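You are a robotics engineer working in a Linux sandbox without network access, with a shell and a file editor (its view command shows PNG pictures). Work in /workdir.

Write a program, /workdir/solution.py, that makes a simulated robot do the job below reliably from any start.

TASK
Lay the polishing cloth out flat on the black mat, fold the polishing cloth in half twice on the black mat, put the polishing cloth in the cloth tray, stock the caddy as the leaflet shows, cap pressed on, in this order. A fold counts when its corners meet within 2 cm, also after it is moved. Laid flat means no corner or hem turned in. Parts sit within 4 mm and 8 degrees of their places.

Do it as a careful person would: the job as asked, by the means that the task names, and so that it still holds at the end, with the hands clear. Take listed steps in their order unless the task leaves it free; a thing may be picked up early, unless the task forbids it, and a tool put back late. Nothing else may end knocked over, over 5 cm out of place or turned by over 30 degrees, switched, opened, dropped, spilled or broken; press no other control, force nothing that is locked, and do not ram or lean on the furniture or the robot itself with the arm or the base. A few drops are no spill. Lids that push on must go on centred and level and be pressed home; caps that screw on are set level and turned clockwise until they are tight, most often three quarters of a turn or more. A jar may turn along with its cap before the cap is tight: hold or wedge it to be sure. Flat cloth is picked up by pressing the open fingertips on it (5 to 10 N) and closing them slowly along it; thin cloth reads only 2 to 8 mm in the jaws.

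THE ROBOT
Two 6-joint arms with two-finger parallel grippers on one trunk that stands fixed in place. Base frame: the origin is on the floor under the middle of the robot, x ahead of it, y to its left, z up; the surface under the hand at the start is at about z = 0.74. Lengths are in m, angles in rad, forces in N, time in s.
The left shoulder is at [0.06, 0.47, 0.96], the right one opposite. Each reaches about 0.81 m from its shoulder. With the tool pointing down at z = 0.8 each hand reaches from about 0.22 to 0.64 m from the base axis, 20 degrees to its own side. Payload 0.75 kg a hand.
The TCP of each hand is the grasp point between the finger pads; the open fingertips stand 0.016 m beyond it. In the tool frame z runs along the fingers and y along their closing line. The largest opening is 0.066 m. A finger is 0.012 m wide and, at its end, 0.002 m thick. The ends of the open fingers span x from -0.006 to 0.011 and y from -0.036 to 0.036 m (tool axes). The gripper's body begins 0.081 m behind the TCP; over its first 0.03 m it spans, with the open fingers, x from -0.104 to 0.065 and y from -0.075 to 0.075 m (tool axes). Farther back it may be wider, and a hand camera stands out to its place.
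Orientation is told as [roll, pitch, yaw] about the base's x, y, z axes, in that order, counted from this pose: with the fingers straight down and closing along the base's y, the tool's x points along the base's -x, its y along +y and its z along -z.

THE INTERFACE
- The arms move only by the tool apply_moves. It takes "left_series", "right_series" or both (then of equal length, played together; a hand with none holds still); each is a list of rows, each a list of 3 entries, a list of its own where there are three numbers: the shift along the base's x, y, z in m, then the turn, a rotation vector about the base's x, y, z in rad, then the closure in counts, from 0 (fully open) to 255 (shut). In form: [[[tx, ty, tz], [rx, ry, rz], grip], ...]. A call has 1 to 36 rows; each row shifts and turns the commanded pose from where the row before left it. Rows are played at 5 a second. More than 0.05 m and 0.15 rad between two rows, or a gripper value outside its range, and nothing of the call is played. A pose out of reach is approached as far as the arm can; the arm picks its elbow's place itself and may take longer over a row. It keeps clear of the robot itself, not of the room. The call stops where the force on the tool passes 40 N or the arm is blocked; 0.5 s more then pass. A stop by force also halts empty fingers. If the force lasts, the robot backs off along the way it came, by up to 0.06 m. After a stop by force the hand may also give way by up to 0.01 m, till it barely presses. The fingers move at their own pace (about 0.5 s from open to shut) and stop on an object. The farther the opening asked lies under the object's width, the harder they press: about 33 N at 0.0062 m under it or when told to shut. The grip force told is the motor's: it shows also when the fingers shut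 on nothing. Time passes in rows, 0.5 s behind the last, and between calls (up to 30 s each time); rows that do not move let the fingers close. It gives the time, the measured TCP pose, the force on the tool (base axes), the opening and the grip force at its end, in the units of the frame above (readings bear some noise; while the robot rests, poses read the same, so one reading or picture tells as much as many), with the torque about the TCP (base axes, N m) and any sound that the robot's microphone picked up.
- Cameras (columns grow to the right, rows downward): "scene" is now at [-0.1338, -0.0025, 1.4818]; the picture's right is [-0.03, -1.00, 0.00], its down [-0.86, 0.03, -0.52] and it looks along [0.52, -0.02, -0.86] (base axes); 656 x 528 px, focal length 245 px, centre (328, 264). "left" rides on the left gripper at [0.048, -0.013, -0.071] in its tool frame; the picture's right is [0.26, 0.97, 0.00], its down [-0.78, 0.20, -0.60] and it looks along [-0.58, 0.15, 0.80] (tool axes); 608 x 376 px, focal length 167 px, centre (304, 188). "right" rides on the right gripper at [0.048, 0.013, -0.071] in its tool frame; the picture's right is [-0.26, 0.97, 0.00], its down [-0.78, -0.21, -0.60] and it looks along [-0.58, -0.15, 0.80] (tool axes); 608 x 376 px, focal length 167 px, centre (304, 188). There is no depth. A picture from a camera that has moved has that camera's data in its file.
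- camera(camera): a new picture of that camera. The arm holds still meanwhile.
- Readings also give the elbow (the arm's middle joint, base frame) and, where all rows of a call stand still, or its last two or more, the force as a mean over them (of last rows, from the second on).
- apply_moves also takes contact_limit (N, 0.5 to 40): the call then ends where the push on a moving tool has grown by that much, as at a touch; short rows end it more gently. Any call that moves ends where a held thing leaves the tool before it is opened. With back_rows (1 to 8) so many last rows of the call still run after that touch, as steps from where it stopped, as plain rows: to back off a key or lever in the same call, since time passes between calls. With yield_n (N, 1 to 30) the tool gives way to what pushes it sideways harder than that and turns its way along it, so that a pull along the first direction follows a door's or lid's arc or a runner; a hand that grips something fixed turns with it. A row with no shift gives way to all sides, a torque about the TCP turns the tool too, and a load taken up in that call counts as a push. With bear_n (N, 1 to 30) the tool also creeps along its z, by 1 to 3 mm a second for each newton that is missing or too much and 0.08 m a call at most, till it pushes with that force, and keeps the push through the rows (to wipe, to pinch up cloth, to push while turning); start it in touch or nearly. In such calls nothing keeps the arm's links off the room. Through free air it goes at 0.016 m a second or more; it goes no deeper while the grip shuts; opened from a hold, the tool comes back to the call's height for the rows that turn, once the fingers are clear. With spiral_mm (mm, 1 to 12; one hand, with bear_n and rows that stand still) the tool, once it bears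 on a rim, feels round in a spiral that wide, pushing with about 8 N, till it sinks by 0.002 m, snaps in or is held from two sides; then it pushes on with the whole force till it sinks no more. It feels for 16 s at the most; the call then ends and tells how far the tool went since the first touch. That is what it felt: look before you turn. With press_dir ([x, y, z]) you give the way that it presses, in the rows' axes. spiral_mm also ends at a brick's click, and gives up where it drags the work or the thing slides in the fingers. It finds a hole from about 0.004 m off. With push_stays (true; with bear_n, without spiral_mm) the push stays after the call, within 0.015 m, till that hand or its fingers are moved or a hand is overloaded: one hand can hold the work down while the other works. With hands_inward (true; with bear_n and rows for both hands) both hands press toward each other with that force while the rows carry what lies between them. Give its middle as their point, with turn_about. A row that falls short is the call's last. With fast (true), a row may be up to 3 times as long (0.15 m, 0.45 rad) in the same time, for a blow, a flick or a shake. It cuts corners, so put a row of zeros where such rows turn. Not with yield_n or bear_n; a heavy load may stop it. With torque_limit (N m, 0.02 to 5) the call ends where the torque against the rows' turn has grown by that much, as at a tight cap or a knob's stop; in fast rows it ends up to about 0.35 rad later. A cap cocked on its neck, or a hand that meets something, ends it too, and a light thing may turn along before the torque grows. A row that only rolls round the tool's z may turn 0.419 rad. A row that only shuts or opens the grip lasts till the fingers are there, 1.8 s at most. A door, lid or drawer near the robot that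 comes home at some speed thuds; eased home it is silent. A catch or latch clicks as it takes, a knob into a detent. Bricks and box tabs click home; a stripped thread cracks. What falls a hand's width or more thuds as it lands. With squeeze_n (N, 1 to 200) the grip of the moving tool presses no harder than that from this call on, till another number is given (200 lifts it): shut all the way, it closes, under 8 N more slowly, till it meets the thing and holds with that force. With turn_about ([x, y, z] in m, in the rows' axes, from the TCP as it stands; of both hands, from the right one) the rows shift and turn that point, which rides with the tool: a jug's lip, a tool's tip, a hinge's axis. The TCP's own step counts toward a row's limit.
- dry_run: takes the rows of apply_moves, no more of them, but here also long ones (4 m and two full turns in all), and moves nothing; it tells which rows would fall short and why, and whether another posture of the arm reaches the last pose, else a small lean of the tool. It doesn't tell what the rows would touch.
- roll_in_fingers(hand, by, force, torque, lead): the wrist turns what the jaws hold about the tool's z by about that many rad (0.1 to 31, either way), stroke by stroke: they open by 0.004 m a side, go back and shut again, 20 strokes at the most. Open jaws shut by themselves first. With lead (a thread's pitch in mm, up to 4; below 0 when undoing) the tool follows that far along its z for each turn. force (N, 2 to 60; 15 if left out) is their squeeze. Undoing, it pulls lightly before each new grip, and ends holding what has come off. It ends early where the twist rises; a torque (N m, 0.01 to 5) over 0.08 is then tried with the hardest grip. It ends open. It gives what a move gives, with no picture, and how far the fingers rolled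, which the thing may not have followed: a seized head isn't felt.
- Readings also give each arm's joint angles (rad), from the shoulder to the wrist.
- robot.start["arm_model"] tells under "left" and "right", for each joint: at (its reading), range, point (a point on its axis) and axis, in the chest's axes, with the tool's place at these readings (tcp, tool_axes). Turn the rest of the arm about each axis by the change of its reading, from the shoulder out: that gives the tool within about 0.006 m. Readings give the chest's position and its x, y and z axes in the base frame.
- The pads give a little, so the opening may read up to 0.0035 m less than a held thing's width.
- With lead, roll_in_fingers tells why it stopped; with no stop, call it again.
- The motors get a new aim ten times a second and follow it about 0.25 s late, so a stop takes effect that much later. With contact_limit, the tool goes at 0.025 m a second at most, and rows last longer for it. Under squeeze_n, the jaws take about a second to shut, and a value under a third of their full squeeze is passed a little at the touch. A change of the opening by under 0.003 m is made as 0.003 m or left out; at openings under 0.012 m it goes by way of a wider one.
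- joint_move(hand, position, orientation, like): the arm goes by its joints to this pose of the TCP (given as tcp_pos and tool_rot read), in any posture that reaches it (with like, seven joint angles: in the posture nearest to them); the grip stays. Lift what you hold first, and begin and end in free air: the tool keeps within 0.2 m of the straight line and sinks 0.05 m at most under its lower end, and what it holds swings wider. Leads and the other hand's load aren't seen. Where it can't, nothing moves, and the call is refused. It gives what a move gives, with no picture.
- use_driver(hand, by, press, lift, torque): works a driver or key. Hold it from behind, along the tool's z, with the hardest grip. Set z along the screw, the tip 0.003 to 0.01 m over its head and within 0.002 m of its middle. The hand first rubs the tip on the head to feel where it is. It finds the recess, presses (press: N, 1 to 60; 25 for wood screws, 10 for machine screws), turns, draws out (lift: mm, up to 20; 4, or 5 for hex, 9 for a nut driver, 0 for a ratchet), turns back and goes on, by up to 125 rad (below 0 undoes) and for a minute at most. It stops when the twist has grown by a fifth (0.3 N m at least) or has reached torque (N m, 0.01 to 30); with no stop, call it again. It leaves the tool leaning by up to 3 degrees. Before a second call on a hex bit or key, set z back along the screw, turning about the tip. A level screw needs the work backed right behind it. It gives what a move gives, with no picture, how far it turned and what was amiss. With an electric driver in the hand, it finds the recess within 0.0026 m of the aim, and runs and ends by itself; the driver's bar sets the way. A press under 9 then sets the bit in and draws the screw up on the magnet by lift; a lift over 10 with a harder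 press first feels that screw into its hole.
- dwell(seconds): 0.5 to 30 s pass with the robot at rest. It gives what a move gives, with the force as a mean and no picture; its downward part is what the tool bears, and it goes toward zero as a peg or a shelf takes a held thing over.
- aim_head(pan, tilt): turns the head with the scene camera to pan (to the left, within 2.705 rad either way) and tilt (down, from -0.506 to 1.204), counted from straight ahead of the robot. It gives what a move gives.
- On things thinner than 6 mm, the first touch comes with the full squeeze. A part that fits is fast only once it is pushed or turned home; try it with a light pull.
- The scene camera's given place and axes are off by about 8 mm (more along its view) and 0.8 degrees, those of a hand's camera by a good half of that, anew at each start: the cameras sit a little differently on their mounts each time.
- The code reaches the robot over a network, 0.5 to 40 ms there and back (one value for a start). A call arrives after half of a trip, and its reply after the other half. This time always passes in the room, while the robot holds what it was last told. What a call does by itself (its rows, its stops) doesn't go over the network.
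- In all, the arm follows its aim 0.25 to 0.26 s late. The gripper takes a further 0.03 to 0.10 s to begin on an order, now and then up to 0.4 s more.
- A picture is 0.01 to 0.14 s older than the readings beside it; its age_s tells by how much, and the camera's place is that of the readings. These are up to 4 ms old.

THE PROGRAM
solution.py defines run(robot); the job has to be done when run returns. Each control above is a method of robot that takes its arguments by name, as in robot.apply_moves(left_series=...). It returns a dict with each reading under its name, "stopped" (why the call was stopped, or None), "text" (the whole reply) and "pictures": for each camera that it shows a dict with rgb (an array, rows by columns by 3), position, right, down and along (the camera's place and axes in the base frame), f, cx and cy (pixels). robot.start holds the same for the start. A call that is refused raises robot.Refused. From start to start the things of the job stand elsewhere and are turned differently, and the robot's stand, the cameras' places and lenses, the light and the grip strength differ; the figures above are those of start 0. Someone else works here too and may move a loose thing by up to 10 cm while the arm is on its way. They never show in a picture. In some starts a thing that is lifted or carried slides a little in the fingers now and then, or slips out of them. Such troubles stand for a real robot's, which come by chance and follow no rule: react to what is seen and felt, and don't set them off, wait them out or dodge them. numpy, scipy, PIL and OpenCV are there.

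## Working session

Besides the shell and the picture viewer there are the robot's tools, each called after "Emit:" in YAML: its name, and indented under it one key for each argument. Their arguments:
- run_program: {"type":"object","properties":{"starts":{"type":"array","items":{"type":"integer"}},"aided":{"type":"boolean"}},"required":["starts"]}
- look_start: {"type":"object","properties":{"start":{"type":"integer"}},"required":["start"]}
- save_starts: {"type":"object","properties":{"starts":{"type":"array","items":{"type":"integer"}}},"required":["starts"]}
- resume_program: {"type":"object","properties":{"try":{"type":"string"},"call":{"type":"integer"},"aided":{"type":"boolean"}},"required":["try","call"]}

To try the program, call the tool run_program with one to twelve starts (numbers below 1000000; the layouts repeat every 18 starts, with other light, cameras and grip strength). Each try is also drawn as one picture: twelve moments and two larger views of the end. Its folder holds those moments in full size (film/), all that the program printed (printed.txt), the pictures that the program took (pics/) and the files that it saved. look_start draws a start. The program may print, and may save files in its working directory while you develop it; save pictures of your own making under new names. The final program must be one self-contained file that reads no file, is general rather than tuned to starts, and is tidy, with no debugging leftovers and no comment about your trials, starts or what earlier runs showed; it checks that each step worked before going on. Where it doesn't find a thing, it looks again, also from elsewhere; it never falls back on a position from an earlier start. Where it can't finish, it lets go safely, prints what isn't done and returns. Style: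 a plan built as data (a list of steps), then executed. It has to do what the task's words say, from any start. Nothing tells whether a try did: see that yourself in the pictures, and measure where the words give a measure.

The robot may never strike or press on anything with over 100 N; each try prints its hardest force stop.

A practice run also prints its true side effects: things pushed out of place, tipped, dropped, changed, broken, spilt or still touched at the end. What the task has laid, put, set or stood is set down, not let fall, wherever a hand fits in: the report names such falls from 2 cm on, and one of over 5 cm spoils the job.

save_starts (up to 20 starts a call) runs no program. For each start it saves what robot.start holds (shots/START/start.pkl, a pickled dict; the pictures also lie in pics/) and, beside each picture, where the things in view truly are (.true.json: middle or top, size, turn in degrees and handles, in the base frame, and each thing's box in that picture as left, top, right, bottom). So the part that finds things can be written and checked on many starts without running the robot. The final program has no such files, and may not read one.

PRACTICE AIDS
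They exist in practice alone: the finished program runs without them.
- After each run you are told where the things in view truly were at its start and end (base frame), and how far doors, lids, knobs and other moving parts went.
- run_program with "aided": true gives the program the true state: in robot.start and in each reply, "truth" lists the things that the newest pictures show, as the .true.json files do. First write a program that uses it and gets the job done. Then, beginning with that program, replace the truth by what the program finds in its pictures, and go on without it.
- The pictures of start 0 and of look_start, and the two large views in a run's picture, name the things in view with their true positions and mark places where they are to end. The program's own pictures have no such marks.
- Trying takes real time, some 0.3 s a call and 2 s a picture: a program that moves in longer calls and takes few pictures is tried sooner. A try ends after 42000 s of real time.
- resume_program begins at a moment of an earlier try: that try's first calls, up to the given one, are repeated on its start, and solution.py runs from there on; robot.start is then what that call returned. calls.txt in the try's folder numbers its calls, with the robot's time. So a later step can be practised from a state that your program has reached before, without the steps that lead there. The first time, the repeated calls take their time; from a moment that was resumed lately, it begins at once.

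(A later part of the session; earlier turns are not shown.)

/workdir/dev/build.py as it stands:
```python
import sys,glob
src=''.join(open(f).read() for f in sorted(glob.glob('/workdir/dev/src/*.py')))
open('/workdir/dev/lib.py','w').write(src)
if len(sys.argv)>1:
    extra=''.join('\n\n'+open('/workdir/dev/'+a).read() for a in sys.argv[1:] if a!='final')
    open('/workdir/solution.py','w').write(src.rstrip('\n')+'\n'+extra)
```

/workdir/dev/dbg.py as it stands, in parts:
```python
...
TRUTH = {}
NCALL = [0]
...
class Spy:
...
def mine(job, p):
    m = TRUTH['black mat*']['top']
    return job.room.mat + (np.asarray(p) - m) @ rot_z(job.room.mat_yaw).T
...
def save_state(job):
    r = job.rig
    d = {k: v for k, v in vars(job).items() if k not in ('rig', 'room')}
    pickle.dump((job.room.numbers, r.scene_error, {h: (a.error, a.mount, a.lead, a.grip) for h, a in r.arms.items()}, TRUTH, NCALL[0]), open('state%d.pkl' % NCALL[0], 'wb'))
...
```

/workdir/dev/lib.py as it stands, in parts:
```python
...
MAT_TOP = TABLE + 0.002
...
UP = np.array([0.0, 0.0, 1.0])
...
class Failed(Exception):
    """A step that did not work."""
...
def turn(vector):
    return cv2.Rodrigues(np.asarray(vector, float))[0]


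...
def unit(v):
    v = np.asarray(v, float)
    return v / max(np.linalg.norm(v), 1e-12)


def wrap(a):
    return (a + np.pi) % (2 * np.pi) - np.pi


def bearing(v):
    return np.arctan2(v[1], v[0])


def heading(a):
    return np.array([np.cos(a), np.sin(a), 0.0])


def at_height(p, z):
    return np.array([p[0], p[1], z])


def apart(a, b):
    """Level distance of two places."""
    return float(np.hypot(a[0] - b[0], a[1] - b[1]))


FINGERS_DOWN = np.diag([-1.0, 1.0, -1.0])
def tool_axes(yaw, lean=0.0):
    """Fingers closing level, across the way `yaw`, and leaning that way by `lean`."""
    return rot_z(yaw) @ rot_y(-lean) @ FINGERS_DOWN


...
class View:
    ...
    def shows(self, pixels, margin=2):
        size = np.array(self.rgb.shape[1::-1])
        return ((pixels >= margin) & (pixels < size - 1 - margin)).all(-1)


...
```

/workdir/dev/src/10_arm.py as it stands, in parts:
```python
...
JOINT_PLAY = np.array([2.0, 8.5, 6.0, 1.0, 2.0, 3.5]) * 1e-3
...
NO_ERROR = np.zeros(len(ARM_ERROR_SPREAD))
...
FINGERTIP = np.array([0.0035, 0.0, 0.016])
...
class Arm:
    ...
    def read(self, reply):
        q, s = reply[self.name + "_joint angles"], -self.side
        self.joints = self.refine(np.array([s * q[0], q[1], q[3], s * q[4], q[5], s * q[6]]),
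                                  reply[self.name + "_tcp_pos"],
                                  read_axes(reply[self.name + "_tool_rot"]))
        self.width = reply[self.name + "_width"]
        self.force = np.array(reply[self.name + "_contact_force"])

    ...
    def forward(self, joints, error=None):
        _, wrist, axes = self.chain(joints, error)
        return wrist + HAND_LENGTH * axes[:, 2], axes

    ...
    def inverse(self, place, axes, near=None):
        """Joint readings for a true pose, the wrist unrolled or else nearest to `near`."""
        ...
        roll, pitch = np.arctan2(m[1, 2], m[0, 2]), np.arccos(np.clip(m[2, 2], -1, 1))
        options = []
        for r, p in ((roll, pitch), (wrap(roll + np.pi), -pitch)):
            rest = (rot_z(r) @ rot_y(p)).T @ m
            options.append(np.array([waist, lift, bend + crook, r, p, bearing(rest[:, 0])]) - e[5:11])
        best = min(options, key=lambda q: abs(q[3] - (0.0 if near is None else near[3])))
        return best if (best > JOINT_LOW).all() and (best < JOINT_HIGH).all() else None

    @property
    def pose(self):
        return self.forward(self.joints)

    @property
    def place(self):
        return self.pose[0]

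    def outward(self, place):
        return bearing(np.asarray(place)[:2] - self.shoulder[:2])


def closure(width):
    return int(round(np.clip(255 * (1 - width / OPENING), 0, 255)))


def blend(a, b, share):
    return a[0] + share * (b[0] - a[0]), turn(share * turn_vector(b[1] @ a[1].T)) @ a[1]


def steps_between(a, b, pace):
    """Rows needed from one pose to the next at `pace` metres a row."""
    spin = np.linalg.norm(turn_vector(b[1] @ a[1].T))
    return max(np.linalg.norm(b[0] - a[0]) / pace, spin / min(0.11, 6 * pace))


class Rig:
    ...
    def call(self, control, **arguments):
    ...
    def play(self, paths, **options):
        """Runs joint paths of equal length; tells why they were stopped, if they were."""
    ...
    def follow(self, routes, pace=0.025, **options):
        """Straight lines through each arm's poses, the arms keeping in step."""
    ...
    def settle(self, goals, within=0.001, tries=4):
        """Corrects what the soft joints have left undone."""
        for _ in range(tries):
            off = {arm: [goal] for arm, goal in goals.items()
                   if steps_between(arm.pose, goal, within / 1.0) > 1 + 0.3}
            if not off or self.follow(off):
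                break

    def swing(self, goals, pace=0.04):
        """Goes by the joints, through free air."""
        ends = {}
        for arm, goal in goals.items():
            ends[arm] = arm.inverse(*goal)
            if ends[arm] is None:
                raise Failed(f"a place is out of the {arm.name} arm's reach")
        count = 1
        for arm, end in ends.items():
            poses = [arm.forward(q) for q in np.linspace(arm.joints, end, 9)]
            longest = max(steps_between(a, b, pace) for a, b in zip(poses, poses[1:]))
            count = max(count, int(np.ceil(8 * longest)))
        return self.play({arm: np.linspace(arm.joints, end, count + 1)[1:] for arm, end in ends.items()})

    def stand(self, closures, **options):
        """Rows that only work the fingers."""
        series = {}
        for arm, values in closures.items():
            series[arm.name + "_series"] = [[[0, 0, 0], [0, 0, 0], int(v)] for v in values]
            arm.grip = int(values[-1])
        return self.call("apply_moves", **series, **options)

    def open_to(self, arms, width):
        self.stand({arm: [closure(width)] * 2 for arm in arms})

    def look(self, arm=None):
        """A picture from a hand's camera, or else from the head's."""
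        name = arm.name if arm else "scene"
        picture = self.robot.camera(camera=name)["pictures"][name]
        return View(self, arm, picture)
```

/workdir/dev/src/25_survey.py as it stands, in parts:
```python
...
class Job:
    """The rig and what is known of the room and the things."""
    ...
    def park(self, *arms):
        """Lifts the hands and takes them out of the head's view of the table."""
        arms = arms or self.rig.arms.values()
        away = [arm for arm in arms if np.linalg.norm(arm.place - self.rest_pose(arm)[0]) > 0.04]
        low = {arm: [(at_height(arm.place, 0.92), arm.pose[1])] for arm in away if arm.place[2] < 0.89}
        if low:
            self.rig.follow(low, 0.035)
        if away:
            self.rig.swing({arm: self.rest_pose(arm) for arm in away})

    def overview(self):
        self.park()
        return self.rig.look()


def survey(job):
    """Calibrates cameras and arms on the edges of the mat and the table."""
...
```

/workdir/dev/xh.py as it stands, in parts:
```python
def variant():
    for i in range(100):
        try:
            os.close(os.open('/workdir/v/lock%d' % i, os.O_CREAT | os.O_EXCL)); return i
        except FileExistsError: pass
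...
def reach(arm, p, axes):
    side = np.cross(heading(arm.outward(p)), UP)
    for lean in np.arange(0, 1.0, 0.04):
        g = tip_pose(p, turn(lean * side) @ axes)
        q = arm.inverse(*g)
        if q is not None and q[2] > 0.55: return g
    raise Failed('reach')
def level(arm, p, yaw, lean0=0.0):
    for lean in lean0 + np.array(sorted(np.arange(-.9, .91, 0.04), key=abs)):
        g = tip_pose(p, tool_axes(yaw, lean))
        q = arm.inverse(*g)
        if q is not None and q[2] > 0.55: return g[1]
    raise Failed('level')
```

```bash
cat /workdir/runs/007*/printed.txt | sort | cut -c1-130
```

```text
    raise Failed(f"a place is out of the {arm.name} arm's reach")
    raise Failed(f"a place is out of the {arm.name} arm's reach")
    rig.follow({L: [tip_pose(at_height(tip(L), TABLE + 0.003), axes)]}, 0.015)
    rig.follow({L: [tip_pose(at_height(tip(L), TABLE + 0.003), axes)]}, 0.015)
    ~~~~~~~~~~^^^^^^^^^^^^^^^^^^^^^^^^^^^^^^^^^^^^^^^^^^^^^^^^^^^^^^^^^^^^^^^^
    ~~~~~~~~~~^^^^^^^^^^^^^^^^^^^^^^^^^^^^^^^^^^^^^^^^^^^^^^^^^^^^^^^^^^^^^^^^
  File "<frozen runpy>", line 203, in _run_module_as_main
  File "<frozen runpy>", line 203, in _run_module_as_main
  File "<frozen runpy>", line 88, in _run_code
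  File "<frozen runpy>", line 88, in _run_code
  File "solution.py", line 252, in follow
  File "solution.py", line 252, in follow
  File "solution.py", line 648, in run
  File "solution.py", line 648, in run
<run_path>.Failed: a place is out of the left arm's reach
<run_path>.Failed: a place is out of the left arm's reach
Traceback (most recent call last):
Traceback (most recent call last):
open 0.030 F 10 rows 14 lean 0.00 yaw -0.24: w 0.0018 f 12.5 [ 7. -3.  2.] lift w 0.0018 top 0.796
open 0.030 F 10 rows 14 lean 0.00 yaw -0.63: w 0.0014 f 11.0 [ 6. -4.  2.] lift w 0.0013 top 0.787
open 0.030 F 10 rows 14 lean 0.45 yaw 0.14: w 0.0016 f 12.3 [12.  0.  4.] lift w 0.0000 top 0.765
open 0.030 F 10 rows 5 lean 0.00 yaw -0.30: w 0.0018 f 9.7 [ 2. -2.  2.] lift w 0.0018 top 0.796
open 0.030 F 10 rows 5 lean 0.00 yaw -0.72: w 0.0016 f 11.9 [ 2. -2.  1.] lift w 0.0016 top 0.789
open 0.030 F 10 rows 5 lean 0.45 yaw -0.81: w 0.0019 f 18.4 [ 5. -2.  4.] lift w 0.0019 top 0.794
open 0.030 F 5 rows 14 lean 0.00 yaw 0.26: w 0.0013 f 6.9 [0. 2. 1.] lift w 0.0013 top 0.799
open 0.030 F 5 rows 14 lean 0.00 yaw 0.32: w 0.0018 f 6.2 [4. 1. 2.] lift w 0.0000 top 0.757
open 0.030 F 5 rows 14 lean 0.45 yaw -0.03: w 0.0020 f 7.5 [ 8. -4.  5.] lift w 0.0020 top 0.793
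open 0.030 F 5 rows 14 lean 0.45 yaw -0.31: w 0.0019 f 5.9 [ 2. -2.  5.] lift w 0.0019 top 0.793
open 0.030 F 5 rows 5 lean 0.00 yaw -0.18: w 0.0000 f 6.3 [ 5. -5.  2.] lift w 0.0000 top 0.757
open 0.030 F 5 rows 5 lean 0.00 yaw -0.60: w 0.0020 f 4.0 [-0.  1.  2.] lift w 0.0020 top 0.795
open 0.030 F 5 rows 5 lean 0.45 yaw -0.62: w 0.0016 f 8.0 [ 7. -1.  5.] lift w 0.0016 top 0.796
open 0.045 F 10 rows 14 lean 0.00 yaw -0.89: w 0.0020 f 11.3 [ 0. -1.  2.] lift w 0.0020 top 0.802
open 0.045 F 10 rows 14 lean 0.45 yaw -0.85: w 0.0022 f 11.0 [ 8. -7.  5.] lift w 0.0022 top 0.802
open 0.045 F 10 rows 5 lean 0.00 yaw -0.22: w 0.0020 f 8.6 [ 6. -4.  2.] lift w 0.0020 top 0.793
open 0.045 F 10 rows 5 lean 0.00 yaw -1.15: w 0.0019 f 11.9 [-0. -1.  2.] lift w 0.0019 top 0.798
open 0.045 F 10 rows 5 lean 0.45 yaw -0.25: w 0.0025 f 14.7 [12. -4.  5.] lift w 0.0025 top 0.795
open 0.045 F 10 rows 5 lean 0.45 yaw -0.45: w 0.0020 f 11.6 [ 2. -2.  6.] lift w 0.0020 top 0.815
open 0.045 F 5 rows 14 lean 0.00 yaw -0.30: w 0.0019 f 5.0 [0. 2. 2.] lift w 0.0019 top 0.804
open 0.045 F 5 rows 14 lean 0.00 yaw -1.17: w 0.0021 f 5.2 [-3.  1.  2.] lift w 0.0021 top 0.804
open 0.045 F 5 rows 14 lean 0.45 yaw -0.08: w 0.0021 f 7.4 [3. 1. 4.] lift w 0.0021 top 0.801
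open 0.045 F 5 rows 14 lean 0.45 yaw -0.48: w 0.0021 f 6.2 [ 1. -3.  4.] lift w 0.0021 top 0.799
open 0.045 F 5 rows 5 lean 0.00 yaw -0.23: w 0.0020 f 5.6 [ 1. -1.  2.] lift w 0.0020 top 0.801
open 0.045 F 5 rows 5 lean 0.00 yaw 0.10: w 0.0020 f 6.9 [0. 0. 2.] lift w 0.0020 top 0.802
open 0.045 F 5 rows 5 lean 0.45 yaw -0.11: w 0.0022 f 7.3 [6. 0. 5.] lift w 0.0021 top 0.799
open 0.066 F 10 rows 14 lean 0.00 yaw -0.44: w 0.0032 f 10.6 [ 1. -3.  2.] lift w 0.0030 top 0.801
open 0.066 F 10 rows 14 lean 0.00 yaw -0.62: w 0.0022 f 11.4 [ 4. -8.  2.] lift w 0.0022 top 0.8
open 0.066 F 10 rows 14 lean 0.45 yaw -0.18: w 0.0027 f 17.8 [ 9. -1.  5.] lift w 0.0027 top 0.816
open 0.066 F 10 rows 14 lean 0.45 yaw -0.29: w 0.0045 f 10.3 [10.  0.  5.] lift w 0.0032 top 0.786
open 0.066 F 10 rows 5 lean 0.00 yaw -0.48: w 0.0023 f 11.1 [10. -4.  3.] lift w 0.0023 top 0.793
open 0.066 F 10 rows 5 lean 0.00 yaw 0.24: w 0.0046 f 12.4 [ 1. -0.  2.] lift w 0.0021 top 0.813
open 0.066 F 10 rows 5 lean 0.45 yaw -0.59: w 0.0029 f 12.7 [11. -4.  4.] lift w 0.0029 top 0.791
open 0.066 F 10 rows 5 lean 0.45 yaw -0.76: w 0.0022 f 11.2 [ 8. -5.  5.] lift w 0.0019 top 0.788
open 0.066 F 5 rows 14 lean 0.00 yaw -0.07: w 0.0027 f 5.7 [-1.  0.  2.] lift w 0.0027 top 0.805
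open 0.066 F 5 rows 14 lean 0.00 yaw -0.80: w 0.0020 f 6.7 [3. 1. 2.] lift w 0.0020 top 0.804
open 0.066 F 5 rows 14 lean 0.45 yaw -0.59: w 0.0020 f 4.2 [ 4. -4.  5.] lift w 0.0020 top 0.81
open 0.066 F 5 rows 14 lean 0.45 yaw -0.85: w 0.0020 f 5.7 [ 6. -3.  5.] lift w 0.0020 top 0.81
open 0.066 F 5 rows 5 lean 0.00 yaw -0.28: w 0.0031 f 8.4 [-1.  2.  2.] lift w 0.0031 top 0.806
open 0.066 F 5 rows 5 lean 0.00 yaw -0.87: w 0.0000 f 0.8 [-27. -94.  58.] lift w 0.0000 top 0.762
open 0.066 F 5 rows 5 lean 0.45 yaw -0.67: w 0.0026 f 6.5 [ 0. -1.  5.] lift w 0.0026 top 0.784
```

```bash
cd /workdir
python3 - <<'EOF'
s=open('dev/src/10_arm.py').read()
s=s.replace('''    def outward(self, place):
        return bearing(np.asarray(place)[:2] - self.shoulder[:2])
''','''    @property
    def tip(self):
        place, axes = self.pose
        return place + axes @ FINGERTIP

    def outward(self, place):
        return bearing(np.asarray(place)[:2] - self.shoulder[:2])

    def strain(self, pose):
        """Grows as a pose nears full stretch, a straight wrist or a joint's end."""
        q = self.inverse(*pose)
        if q is None or q[2] < 0.42:
            return np.inf
        return (4 * max(0.0, 0.75 - q[2]) + 4 * max(0.0, 0.4 - q[4]) + 0.2 * abs(q[3])
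                + max(0.0, abs(q[5]) - 2.2))

    def within_reach(self, point, axes, offset=FINGERTIP):
        """The pose with the tool's point `offset` at `point`, leaning outward if it has to."""
        hinge = np.cross(heading(self.outward(point)), UP)
        for elbow, lean in itertools.product((0.55, 0.4), np.arange(0.0, 1.0, 0.03)):
            leaning = turn(lean * hinge) @ axes
            joints = self.inverse(point - leaning @ offset, leaning)
            if joints is not None and joints[2] > elbow:
                return point - leaning @ offset, leaning
        raise Failed(f"a place is out of the {self.name} arm's reach")
''')
s=s.replace("within / 1.0) > 1 + 0.3}","within) > 1}")
a=s.index("    def swing(");b=s.index("    def stand(")
s=s[:a]+'''    def swing(self, goals, pace=0.04):
        """Goes by the joints, through free air."""
        ends = {arm: arm.inverse(*goal) for arm, goal in goals.items()}
        if any(end is None for end in ends.values()):
            raise Failed("a place is out of reach")
        plain = {arm: end for arm, end in ends.items() if min(arm.joints[4], end[4]) > 0.12}
        count = 1
        for arm, end in plain.items():
            poses = [arm.forward(q) for q in np.linspace(arm.joints, end, 9)]
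            longest = max(steps_between(a, b, pace) for a, b in zip(poses, poses[1:]))
            count = max(count, int(np.ceil(8 * longest)))
        if plain and self.play({arm: np.linspace(arm.joints, end, count + 1)[1:] for arm, end in plain.items()}):
            raise Failed("a hand was stopped on its way")
        for arm, end in ends.items():
            if arm not in plain or np.abs(arm.joints - end).max() > 0.3:
                self.take_posture(arm, end)

    def take_posture(self, arm, joints):
        place, axes = arm.forward(joints, NO_ERROR)
        q, s, before = joints.tolist(), -arm.side, arm.joints
        self.call("joint_move", hand=arm.name, position=place.tolist(),
                  orientation=Rotation.from_matrix(axes @ FINGERS_DOWN).as_euler("xyz").tolist(),
                  like=[s * q[0], q[1], 0.0, q[2], s * q[3], q[4], s * q[5]])
        arm.lead = JOINT_PLAY * np.sign(joints - before)
        if np.linalg.norm(arm.place - arm.forward(joints)[0]) > 0.04:
            raise Failed(f"the {arm.name} arm did not arrive")

'''+s[b:]
open('dev/src/10_arm.py','w').write(s)
s=open('dev/src/25_survey.py').read()
s=s.replace("low = {arm: [(at_height(arm.place, 0.92), arm.pose[1])] for arm in away if arm.place[2] < 0.89}",
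"low = {arm: [arm.within_reach(at_height(arm.tip, 0.9), arm.pose[1])]\n               for arm in away if arm.tip[2] < 0.88}")
open('dev/src/25_survey.py','w').write(s)
EOF
cat > dev/src/30_see.py <<'EOF'
# ---------------------------------------------------------------- seeing the things

class Plan:
    """A picture redrawn as seen from above, on one level."""

    def __init__(self, view, z, low, high, step=0.001):
        self.low, self.step, self.z = np.asarray(low, float)[:2], step, z
        xs, ys = (np.arange(low[k], high[k], step) for k in (0, 1))
        self.places = np.dstack(np.meshgrid(xs, ys, [z], indexing="ij"))
        pixels = view.pixels(self.places).astype(np.float32)
        self.seen = view.shows(pixels) & ((self.places - view.place) @ view.axes[:, 2] > 0.01)
        self.rgb = cv2.remap(view.rgb, pixels, None, cv2.INTER_CUBIC).astype(np.float32)
        self.rgb[~self.seen] = 0

    def outline(self, mask):
        contours, _ = cv2.findContours(mask.astype(np.uint8), cv2.RETR_EXTERNAL, cv2.CHAIN_APPROX_NONE)
        contour = max(contours, key=cv2.contourArea)[:, 0, ::-1]
        return np.c_[self.low + self.step * contour, np.full(len(contour), self.z)]

    def at(self, image, points):
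        cells = (np.asarray(points)[..., :2] - self.low) / self.step
        return ndimage.map_coordinates(image.astype(np.float32), np.moveaxis(cells, -1, 0), order=1)


def table_plan(view, room, z, step=0.001):
    return Plan(view, z, (room.near - 0.01, room.right), (room.far - 0.12, room.left + 0.08), step)


def blobs(mask, least):
    """The mask's connected parts of at least `least` pixels, largest first."""
    count, labels, stats, _ = cv2.connectedComponentsWithStats(mask.astype(np.uint8))
    order = sorted(range(1, count), key=lambda k: -stats[k, 4])
    return [labels == k for k in order if stats[k, 4] >= least]


def is_yellow(c):
    r, g, b = c[..., 0], c[..., 1], c[..., 2]
    return (g > 0.64 * r) & (g < 1.08 * r) & (b < 0.47 * g) & (r > 40)


def box_around(points):
    """The least rectangle round level points: middle, yaw of its first side, and sides."""
    (x, y), sides, angle = cv2.minAreaRect((points[:, :2] * 1000).astype(np.float32))
    return np.array([x / 1000, y / 1000, points[0, 2]]), np.radians(angle), np.array(sides) / 1000


class Cloth:
    """The cloth's outline from above. Its corners run near left, near right, far right, far left."""

    def __init__(self, view, room, z=MAT_TOP + 0.001):
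        self.plan = plan = table_plan(view, room, z)
        parts = blobs(is_yellow(plan.rgb), 4000)
        if not parts:
            raise Failed("the cloth is not in view")
        tint = np.minimum(plan.rgb[..., 0], plan.rgb[..., 1]) - plan.rgb[..., 2]
        rim = cv2.dilate(parts[0].astype(np.uint8), np.ones((5, 5))) > 0
        core = cv2.erode(parts[0].astype(np.uint8), np.ones((7, 7))) > 0
        self.mask = ndimage.binary_fill_holes(blobs(core | rim & (tint > 0.48 * np.median(tint[parts[0]])), 1)[0])
        self.outline = plan.outline(self.mask)
        self.area = self.mask.sum() * plan.step ** 2
        self.middle = plan.places[self.mask].mean(0)
        self.centre, yaw, sides = box_around(self.outline)
        quarter = int(np.round(yaw / (np.pi / 2)))
        self.yaw, self.sides = yaw - quarter * np.pi / 2, np.roll(sides, quarter)
        self.ahead, self.leftward = heading(self.yaw), heading(self.yaw + np.pi / 2)
        diagonals = [a * self.ahead + b * self.leftward for a, b in ((-1, 1), (-1, -1), (1, -1), (1, 1))]
        self.corners = np.array([self.outline[np.argmax(self.outline @ d)] + 0.001 * d for d in diagonals])

    def rim(self, start, way):
        """Where a line from a point in the cloth leaves it."""
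        line = start + np.arange(0.0, 0.45, 0.001)[:, None] * way
        return line[np.nonzero(self.plan.at(self.mask, line) > 0.5)[0].max(initial=0)]


EOF
cat > dev/src/40_cloth.py <<'EOF'
# ---------------------------------------------------------------- handling the cloth

CLOTH_SIDE = 0.30
CLOTH_IN_JAWS = 0.0009


def tip_pose(tip, axes):
    return tip - axes @ FINGERTIP, axes


def pinch_axes(arm, point, across, then=None):
    """Tool axes that close level along `across`, as upright as the reach allows, and their cost."""
    options = []
    for side, lean in itertools.product((-1, 1), np.arange(-0.45, 0.8, 0.05)):
        axes = tool_axes(bearing(across) + side * np.pi / 2, lean)
        cost = arm.strain(tip_pose(point, axes)) + 2 * abs(lean) + 0.1 * abs(wrap(
            bearing(across) + side * np.pi / 2 - arm.outward(point)))
        options.append((cost, axes))
    cost, axes = min(options, key=lambda option: option[0])
    return axes, cost


def pinch(rig, holds, opening=0.05, stay=True):
    """Takes up cloth. A hold gives the inner finger's place, the way to the outer finger, and
    the tool's axes. The inner finger stays while the outer one gathers the cloth."""
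    starts = {arm: (point + opening / 2 * out, axes) for arm, (point, out, axes) in holds.items()}
    for arm in holds:
        arm.grip = closure(opening)
    rig.swing({arm: arm.within_reach(p + 0.08 * UP, axes) for arm, (p, axes) in starts.items()})
    low = {arm: tip_pose(p + 0.012 * UP, axes) for arm, (p, axes) in starts.items()}
    rig.follow({arm: [pose] for arm, pose in low.items()}, 0.018)
    rig.settle(low, 0.002, 2)
    series = {}
    for arm, (_, out, _) in holds.items():
        still, step = [0.0] * 3, (-out * opening / 12 * stay).tolist()
        series[arm.name + "_series"] = (
            [[still, still, arm.grip]] * 5
            + [[step, still, int(v)] for v in np.linspace(arm.grip, 255, 7)[1:]] + [[still, still, 255]] * 2)
        arm.grip = 255
    rig.call("apply_moves", **series, bear_n=5.5, press_dir=[0, 0, -1])
    return all(arm.width > CLOTH_IN_JAWS for arm in holds)


def carry(rig, routes, pace=0.018):
    """Takes the fingertips through their places, with the tools as upright as they reach."""
    return rig.follow({arm: [arm.within_reach(p, axes) for p, axes in route]
                       for arm, route in routes.items()}, pace)


EOF
cat > dev/x6.py <<'EOF'
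def drag(job, goal):
    rig = job.rig
    cl = Cloth(job.overview(), job.room); d = at_height(goal - cl.middle, 0)
    if np.linalg.norm(d) < 0.02: return
    u = unit(d); p = at_height(cl.rim(cl.middle, u) - 0.045 * u, MAT_TOP)
    arm = min(rig.arms.values(), key=lambda a: max(apart(p, a.shoulder), apart(p + d, a.shoulder)))
    axes, cost = pinch_axes(arm, p + 0.025 * u, u)
    ok = pinch(rig, {arm: (p, u, axes)})
    print('drag', arm.name, ok, arm.width, ((arm.tip - p) * 1e3).round(), cost)
    carry(rig, {arm: [(arm.tip + .012 * UP, axes), (p + d + .014 * UP, axes), (p + d + .008 * UP, axes)]}, 0.02)
    rig.open_to([arm], 0.05)
def arc(a, b, h, n=8):
    return [a + (b - a) * (1 - np.cos(t)) / 2 + UP * h * np.sin(t) for t in np.linspace(0, np.pi, n + 1)[1:]]
def gaps(job, tag):
    t = TRUTH['polishing cloth']; c = mine(job, t['own_corners'])
    print(tag, NCALL[0], t['lies_open'], t['top_z'], 'gaps', [(i, j, ((c[i] - c[j]) * 1e3).round().astype(int).tolist()) for i in range(4) for j in range(i) if np.linalg.norm(c[i] - c[j]) < 0.12])
    return c
def fold(job, src, dst, out, D, stay, opening, h):
    rig = job.rig
    holds = {a: (src[a] - D * out, out, pinch_axes(a, src[a] + (opening / 2 - D) * out, out)[0]) for a in src}
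    ok = pinch(rig, holds, opening, stay)
    print(' pinch', ok, [(a.width, ((a.tip - holds[a][0]) * 1e3).round()) for a in src])
    for a in src: rig.look(a)
    routes = {a: [(p, holds[a][2]) for p in arc(a.tip, dst[a] + (D - 0.01) * out + .014 * UP, h)] for a in src}
    carry(rig, routes, 0.015)
    rig.settle({a: a.within_reach(*r[-1]) for a, r in routes.items()}, 0.002, 2)
    rig.look(list(src)[-1]); gaps(job, ' held'); print('  ', [a.width for a in src])
    rig.open_to(list(src), 0.04)
    cl = Cloth(job.overview(), job.room); gaps(job, ' folded'); print('  ', cl.sides); save_state(job)
    return cl
def run(robot):
    V = variant(); print('variant', V)
    job = Job(Spy(robot)); rig = job.rig; L, R = rig.left, rig.right
    survey(job)
    drag(job, np.array([0.39, -0.01, MAT_TOP]))
    drag(job, np.array([0.42, -0.02, MAT_TOP]))
    cl = Cloth(job.overview(), job.room)
    c = gaps(job, 'flat'); save_state(job); print(((cl.corners - c)[:, :2] * 1e3).round().tolist(), cl.sides, cl.area, cl.yaw)
    nl, nr, fr, fl = cl.corners; ex, ey = cl.ahead, cl.leftward
    D, stay, opening, one = [(0.04, False, 0.05, 0), (0.04, True, 0.05, 0), (0.028, True, 0.045, 0), (0.05, True, 0.046, 0), (0.04, True, 0.05, 1)][V]
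    if one: cl = fold(job, {R: (fl + fr) / 2}, {R: (nl + nr) / 2}, ex, D, stay, opening, 0.085)
    else: cl = fold(job, {L: fl - .025 * ey, R: fr + .025 * ey}, {L: nl - .025 * ey, R: nr + .025 * ey}, ex, D, stay, opening, 0.085)
    ey = cl.leftward
    cl = fold(job, {R: cl.rim(cl.centre, ey)}, {R: cl.rim(cl.centre, -ey)}, ey, D, stay, opening, 0.085)
EOF
python3 - <<'EOF'
open('/workdir/dev/xh.py','w').write('''def variant():
    for i in range(100):
        try:
            os.close(os.open('/workdir/v/lock%d' % i, os.O_CREAT | os.O_EXCL)); return i
        except FileExistsError: pass
''')
EOF
rm -f v/lock*; python3 dev/build.py dbg.py xh.py x6.py
```

```text
(no output)
```

Emit:
run_program:
  starts: [5,23,41,59,77]
  aided: true

```text
start 5: the program crashed; ended at 102 s after 69 calls; force stops 0; side effects: none; picture: runs/008_start5/film.png
truly, at the start (base frame, m): polishing cloth middle [0.409, 0.319, 0.741], its own corners [[0.254, 0.477, 0.741], [0.251, 0.175, 0.741], [0.555, 0.167, 0.742], [0.558, 0.467, 0.741]], 100% lying open; black mat top [0.455, -0.05, 0.742], turned -90.0 degrees; cloth tray top [0.38, -0.397, 0.744], turned -94.0 degrees; cleaning caddy middle [0.594, 0.324, 0.756], turned 98.0 degrees; dropper bottle middle [0.705, -0.269, 0.78], turned 14.0 degrees; dust blower middle [0.714, -0.375, 0.797], turned 174.0 degrees; swab tube middle [0.567, -0.531, 0.78], turned 108.0 degrees; dropper cap middle [0.612, -0.306, 0.75], turned 33.0 degrees; cloth tray middle [0.38, -0.397, 0.752], turned -94.0 degrees
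truly, at the end (base frame, m): polishing cloth middle [0.326, 0.022, 0.749], its own corners [[0.256, 0.178, 0.742], [0.298, -0.023, 0.743], [0.278, -0.071, 0.762], [0.319, 0.156, 0.746]], 45% lying open; black mat top [0.455, -0.05, 0.742], turned -90.0 degrees; cloth tray top [0.38, -0.397, 0.744], turned -94.0 degrees; cleaning caddy middle [0.594, 0.324, 0.756], turned 98.0 degrees; dropper bottle middle [0.705, -0.269, 0.78], turned 14.0 degrees; dust blower middle [0.714, -0.375, 0.797], turned 174.0 degrees; swab tube middle [0.567, -0.531, 0.78], turned 108.0 degrees; dropper cap middle [0.612, -0.306, 0.75], turned 33.0 degrees
variant 3
drag left True 0.0022 [  2. -15.   1.] 0.07562432313875112
drag right True 0.0023 [ 5. -5.  3.] 0.060524091396672815
flat 53 0.93 0.759 gaps []
[[-1.0, 1.0], [-47.0, -38.0], [5.0, 4.0], [-3.0, 0.0]] [0.3186 0.303 ] 0.080965 -0.19531943013971942
 pinch True [(0.0052, array([10., -2.,  4.])), (0.0032, array([11.,  0.,  2.]))]
 held 64 0.45 0.788 gaps [(2, 1, [-4, -52, 14]), (3, 0, [66, -23, 3])]
   [0.0021, 0.0022]
 folded 68 0.45 0.788 gaps [(2, 1, [-20, -48, 19]), (3, 0, [63, -22, 4])]
   [0.161  0.2888]
Traceback (most recent call last):
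  File "solution.py", line 813, in run
    cl = fold(job, {R: cl.rim(cl.centre, ey)}, {R: cl.rim(cl.centre, -ey)}, ey, D, stay, opening, 0.085)
  File "solution.py", line 790, in fold
    ok = pinch(rig, holds, opening, stay)
  File "solution.py", line 696, in pinch
    rig.follow({arm: [pose] for arm, pose in low.items()}, 0.018)
    ~~~~~~~~~~^^^^^^^^^^^^^^^^^^^^^^^^^^^^^^^^^^^^^^^^^^^^^^^^^^^
  File "solution.py", line 275, in follow
    raise Failed(f"a place is out of the {arm.name} arm's reach")
<run_path>.Failed: a place is out of the right arm's reach

start 23: the program crashed; ended at 104 s after 68 calls; force stops 0; side effects: none; picture: runs/008_start23/film.png
truly, at the start (base frame, m): polishing cloth middle [0.409, 0.319, 0.741], its own corners [[0.254, 0.477, 0.741], [0.251, 0.175, 0.741], [0.555, 0.167, 0.742], [0.558, 0.467, 0.741]], 100% lying open; black mat top [0.455, -0.05, 0.742], turned -90.0 degrees; cloth tray top [0.38, -0.397, 0.744], turned -94.0 degrees; cleaning caddy middle [0.594, 0.324, 0.756], turned 98.0 degrees; dropper bottle middle [0.705, -0.269, 0.78], turned 14.0 degrees; dust blower middle [0.714, -0.375, 0.797], turned 174.0 degrees; swab tube middle [0.567, -0.531, 0.78], turned 108.0 degrees; dropper cap middle [0.612, -0.306, 0.75], turned 33.0 degrees; cloth tray middle [0.38, -0.397, 0.752], turned -94.0 degrees
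truly, at the end (base frame, m): polishing cloth middle [0.35, -0.013, 0.747], its own corners [[0.27, 0.131, 0.743], [0.306, -0.077, 0.743], [0.397, 0.005, 0.753], [0.403, 0.015, 0.755]], 44% lying open; black mat top [0.455, -0.05, 0.742], turned -90.0 degrees; cloth tray top [0.38, -0.397, 0.744], turned -94.0 degrees; cleaning caddy middle [0.594, 0.324, 0.756], turned 98.0 degrees; dropper bottle middle [0.705, -0.269, 0.78], turned 14.0 degrees; dust blower middle [0.714, -0.375, 0.797], turned 174.0 degrees; swab tube middle [0.567, -0.531, 0.78], turned 108.0 degrees; dropper cap middle [0.612, -0.306, 0.75], turned 33.0 degrees
variant 4
drag left True 0.002 [ -2. -10.  -0.] 0.07444029508692149
drag right False 0.0 [6. 0. 3.] 0.03126149266286263
flat 55 0.98 0.76 gaps []
[[1.0, 0.0], [-32.0, -38.0], [2.0, 1.0], [3.0, -3.0]] [0.316  0.3038] 0.083941 -0.04526521641585868
 pinch True [(0.0051, array([14., -1.,  5.]))]
 held 63 0.43 0.77 gaps [(3, 2, [7, 10, 2])]
   [0.002]
 folded 67 0.44 0.77 gaps [(3, 2, [6, 10, 2])]
   [0.1608 0.2876]
Traceback (most recent call last):
  File "solution.py", line 813, in run
    cl = fold(job, {R: cl.rim(cl.centre, ey)}, {R: cl.rim(cl.centre, -ey)}, ey, D, stay, opening, 0.085)
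  File "solution.py", line 790, in fold
    ok = pinch(rig, holds, opening, stay)
  File "solution.py", line 696, in pinch
    rig.follow({arm: [pose] for arm, pose in low.items()}, 0.018)
    ~~~~~~~~~~^^^^^^^^^^^^^^^^^^^^^^^^^^^^^^^^^^^^^^^^^^^^^^^^^^^
  File "solution.py", line 275, in follow
    raise Failed(f"a place is out of the {arm.name} arm's reach")
<run_path>.Failed: a place is out of the right arm's reach

start 41: the program crashed; ended at 102 s after 67 calls; force stops 1, the hardest at 42 N; side effects: none; picture: runs/008_start41/film.png
truly, at the start (base frame, m): polishing cloth middle [0.409, 0.319, 0.741], its own corners [[0.254, 0.477, 0.741], [0.251, 0.175, 0.741], [0.555, 0.167, 0.742], [0.558, 0.467, 0.741]], 100% lying open; black mat top [0.455, -0.05, 0.742], turned -90.0 degrees; cloth tray top [0.38, -0.397, 0.744], turned -94.0 degrees; cleaning caddy middle [0.594, 0.324, 0.756], turned 98.0 degrees; dropper bottle middle [0.705, -0.269, 0.78], turned 14.0 degrees; dust blower middle [0.714, -0.375, 0.797], turned 174.0 degrees; swab tube middle [0.567, -0.531, 0.78], turned 108.0 degrees; dropper cap middle [0.612, -0.306, 0.75], turned 33.0 degrees; cloth tray middle [0.38, -0.397, 0.752], turned -94.0 degrees
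truly, at the end (base frame, m): polishing cloth middle [0.299, 0.002, 0.748], its own corners [[0.206, 0.144, 0.741], [0.264, -0.069, 0.743], [0.299, -0.121, 0.767], [0.301, 0.155, 0.746]], 45% lying open; black mat top [0.455, -0.05, 0.742], turned -90.0 degrees; cleaning caddy middle [0.594, 0.324, 0.756], turned 98.0 degrees; dropper bottle middle [0.705, -0.269, 0.78], turned 14.0 degrees; dust blower middle [0.714, -0.375, 0.797], turned 174.0 degrees; swab tube middle [0.567, -0.531, 0.78], turned 108.0 degrees; dropper cap middle [0.612, -0.306, 0.75], turned 33.0 degrees
variant 1
drag left True 0.0022 [ -2. -11.  -0.] 0.07557329739150441
drag right True 0.0026 [ 5. -6.  3.] 0.029912232872392797
flat 53 0.96 0.76 gaps []
[[1.0, 2.0], [-29.0, -39.0], [2.0, 4.0], [3.0, -3.0]] [0.3165 0.3015] 0.082551 -0.00340125618619469
 pinch True [(0.0021, array([6., 2., 1.])), (0.0029, array([ 7., -2.,  2.]))]
   [call 61 stopped: stopped in row 1 (left hand): the force on the tool passed its limit at 42 N (the readings are from after the stop) (hand on the other arm); the comma]
 held 62 0.46 0.777 gaps [(2, 1, [22, -43, 24]), (3, 0, [85, 16, 8])]
   [0.0021, 0.0029]
 folded 66 0.45 0.777 gaps [(2, 1, [35, -52, 24]), (3, 0, [95, 12, 5])]
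   [0.152 0.311]
Traceback (most recent call last):
  File "solution.py", line 813, in run
    cl = fold(job, {R: cl.rim(cl.centre, ey)}, {R: cl.rim(cl.centre, -ey)}, ey, D, stay, opening, 0.085)
  File "solution.py", line 790, in fold
    ok = pinch(rig, holds, opening, stay)
  File "solution.py", line 696, in pinch
    rig.follow({arm: [pose] for arm, pose in low.items()}, 0.018)
    ~~~~~~~~~~^^^^^^^^^^^^^^^^^^^^^^^^^^^^^^^^^^^^^^^^^^^^^^^^^^^
  File "solution.py", line 275, in follow
    raise Failed(f"a place is out of the {arm.name} arm's reach")
<run_path>.Failed: a place is out of the right arm's reach

start 59: the program crashed; ended at 108 s after 71 calls; force stops 0; side effects: none; picture: runs/008_start59/film.png
truly, at the start (base frame, m): polishing cloth middle [0.409, 0.319, 0.741], its own corners [[0.254, 0.477, 0.741], [0.251, 0.175, 0.741], [0.555, 0.167, 0.742], [0.558, 0.467, 0.741]], 100% lying open; black mat top [0.455, -0.05, 0.742], turned -90.0 degrees; cloth tray top [0.38, -0.397, 0.744], turned -94.0 degrees; cleaning caddy middle [0.594, 0.324, 0.756], turned 98.0 degrees; dropper bottle middle [0.705, -0.269, 0.78], turned 14.0 degrees; dust blower middle [0.714, -0.375, 0.797], turned 174.0 degrees; swab tube middle [0.567, -0.531, 0.78], turned 108.0 degrees; dropper cap middle [0.612, -0.306, 0.75], turned 33.0 degrees; cloth tray middle [0.38, -0.397, 0.752], turned -94.0 degrees
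truly, at the end (base frame, m): polishing cloth middle [0.317, -0.018, 0.747], its own corners [[0.23, 0.122, 0.743], [0.296, -0.091, 0.743], [0.282, -0.122, 0.767], [0.245, 0.12, 0.758]], 44% lying open; black mat top [0.455, -0.05, 0.742], turned -90.0 degrees; cleaning caddy middle [0.594, 0.324, 0.756], turned 98.0 degrees; dropper bottle middle [0.705, -0.269, 0.78], turned 14.0 degrees; dust blower middle [0.714, -0.375, 0.797], turned 174.0 degrees; swab tube middle [0.567, -0.531, 0.78], turned 108.0 degrees; dropper cap middle [0.612, -0.306, 0.75], turned 33.0 degrees
variant 2
drag left True 0.0086 [-2. -9.  1.] 0.07506592955044096
drag right False 0.0 [ 5. -3.  3.] 0.03159201171160696
flat 55 0.98 0.759 gaps []
[[-0.0, -0.0], [-20.0, -39.0], [-1.0, 2.0], [-1.0, -4.0]] [0.3144 0.3011] 0.08308499999999999 0.01408357502701732
 pinch True [(0.002, array([10., -1.,  4.])), (0.0018, array([ 6., -0.,  2.]))]
 held 66 0.43 0.774 gaps [(2, 1, [-10, -34, 17]), (3, 0, [34, -7, 10])]
   [0.002, 0.0018]
 folded 70 0.44 0.773 gaps [(2, 1, [-14, -31, 24]), (3, 0, [15, -2, 15])]
   [0.1525 0.3073]
Traceback (most recent call last):
  File "solution.py", line 813, in run
    cl = fold(job, {R: cl.rim(cl.centre, ey)}, {R: cl.rim(cl.centre, -ey)}, ey, D, stay, opening, 0.085)
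  File "solution.py", line 790, in fold
    ok = pinch(rig, holds, opening, stay)
  File "solution.py", line 696, in pinch
    rig.follow({arm: [pose] for arm, pose in low.items()}, 0.018)
    ~~~~~~~~~~^^^^^^^^^^^^^^^^^^^^^^^^^^^^^^^^^^^^^^^^^^^^^^^^^^^
  File "solution.py", line 275, in follow
    raise Failed(f"a place is out of the {arm.name} arm's reach")
<run_path>.Failed: a place is out of the right arm's reach

start 77: the program ran to its end; ended at 131 s after 81 calls; force stops 0; side effects: none; picture: runs/008_start77/film.png
truly, at the start (base frame, m): polishing cloth middle [0.409, 0.319, 0.741], its own corners [[0.254, 0.477, 0.741], [0.251, 0.175, 0.741], [0.555, 0.167, 0.742], [0.558, 0.467, 0.741]], 100% lying open; black mat top [0.455, -0.05, 0.742], turned -90.0 degrees; cloth tray top [0.38, -0.397, 0.744], turned -94.0 degrees; cleaning caddy middle [0.594, 0.324, 0.756], turned 98.0 degrees; dropper bottle middle [0.705, -0.269, 0.78], turned 14.0 degrees; dust blower middle [0.714, -0.375, 0.797], turned 174.0 degrees; swab tube middle [0.567, -0.531, 0.78], turned 108.0 degrees; dropper cap middle [0.612, -0.306, 0.75], turned 33.0 degrees; cloth tray middle [0.38, -0.397, 0.752], turned -94.0 degrees
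truly, at the end (base frame, m): polishing cloth middle [0.349, -0.093, 0.752], its own corners [[0.281, -0.172, 0.756], [0.321, -0.086, 0.743], [0.286, -0.142, 0.749], [0.305, -0.176, 0.743]], 24% lying open; black mat top [0.455, -0.05, 0.742], turned -90.0 degrees; cloth tray top [0.38, -0.397, 0.744], turned -94.0 degrees; cleaning caddy middle [0.594, 0.324, 0.756], turned 98.0 degrees; dropper bottle middle [0.705, -0.269, 0.78], turned 14.0 degrees; dust blower middle [0.714, -0.375, 0.797], turned 174.0 degrees; swab tube middle [0.567, -0.531, 0.78], turned 108.0 degrees; dropper cap middle [0.612, -0.306, 0.75], turned 33.0 degrees; cloth tray middle [0.38, -0.397, 0.752], turned -94.0 degrees
variant 0
drag left True 0.0022 [ -3. -11.   0.] 0.07635350671112594
drag right False 0.0 [3. 1. 3.] 0.023602423456543176
flat 56 0.99 0.76 gaps []
[[-1.0, -2.0], [-25.0, -40.0], [3.0, 2.0], [2.0, -1.0]] [0.317  0.3055] 0.085227 0.024216718842146576
 pinch True [(0.0083, array([26., -3.,  3.])), (0.0022, array([25.,  3.,  2.]))]
 held 64 0.45 0.769 gaps [(2, 1, [6, -22, 14]), (3, 0, [34, -8, 11])]
   [0.0022, 0.0022]
 folded 68 0.45 0.769 gaps [(2, 1, [-18, -40, 21]), (3, 0, [23, 0, 17])]
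   [0.1584 0.307 ]
 pinch True [(0.0048, array([ 1., 30.,  6.]))]
 held 77 0.22 0.782 gaps [(1, 0, [34, 23, -22]), (2, 0, [-2, -32, -21]), (2, 1, [-35, -55, 1]), (3, 0, [26, -27, 17]), (3, 1, [-8, -50, 39]), (3, 2, [28, 5, 38])]
   [0.0048]
 folded 81 0.24 0.78 gaps [(1, 0, [39, 86, -13]), (2, 0, [5, 30, -7]), (2, 1, [-34, -56, 6]), (3, 0, [24, -4, -13]), (3, 1, [-15, -90, 0]), (3, 2, [19, -34, -6])]
   [0.1544 0.1523]
```

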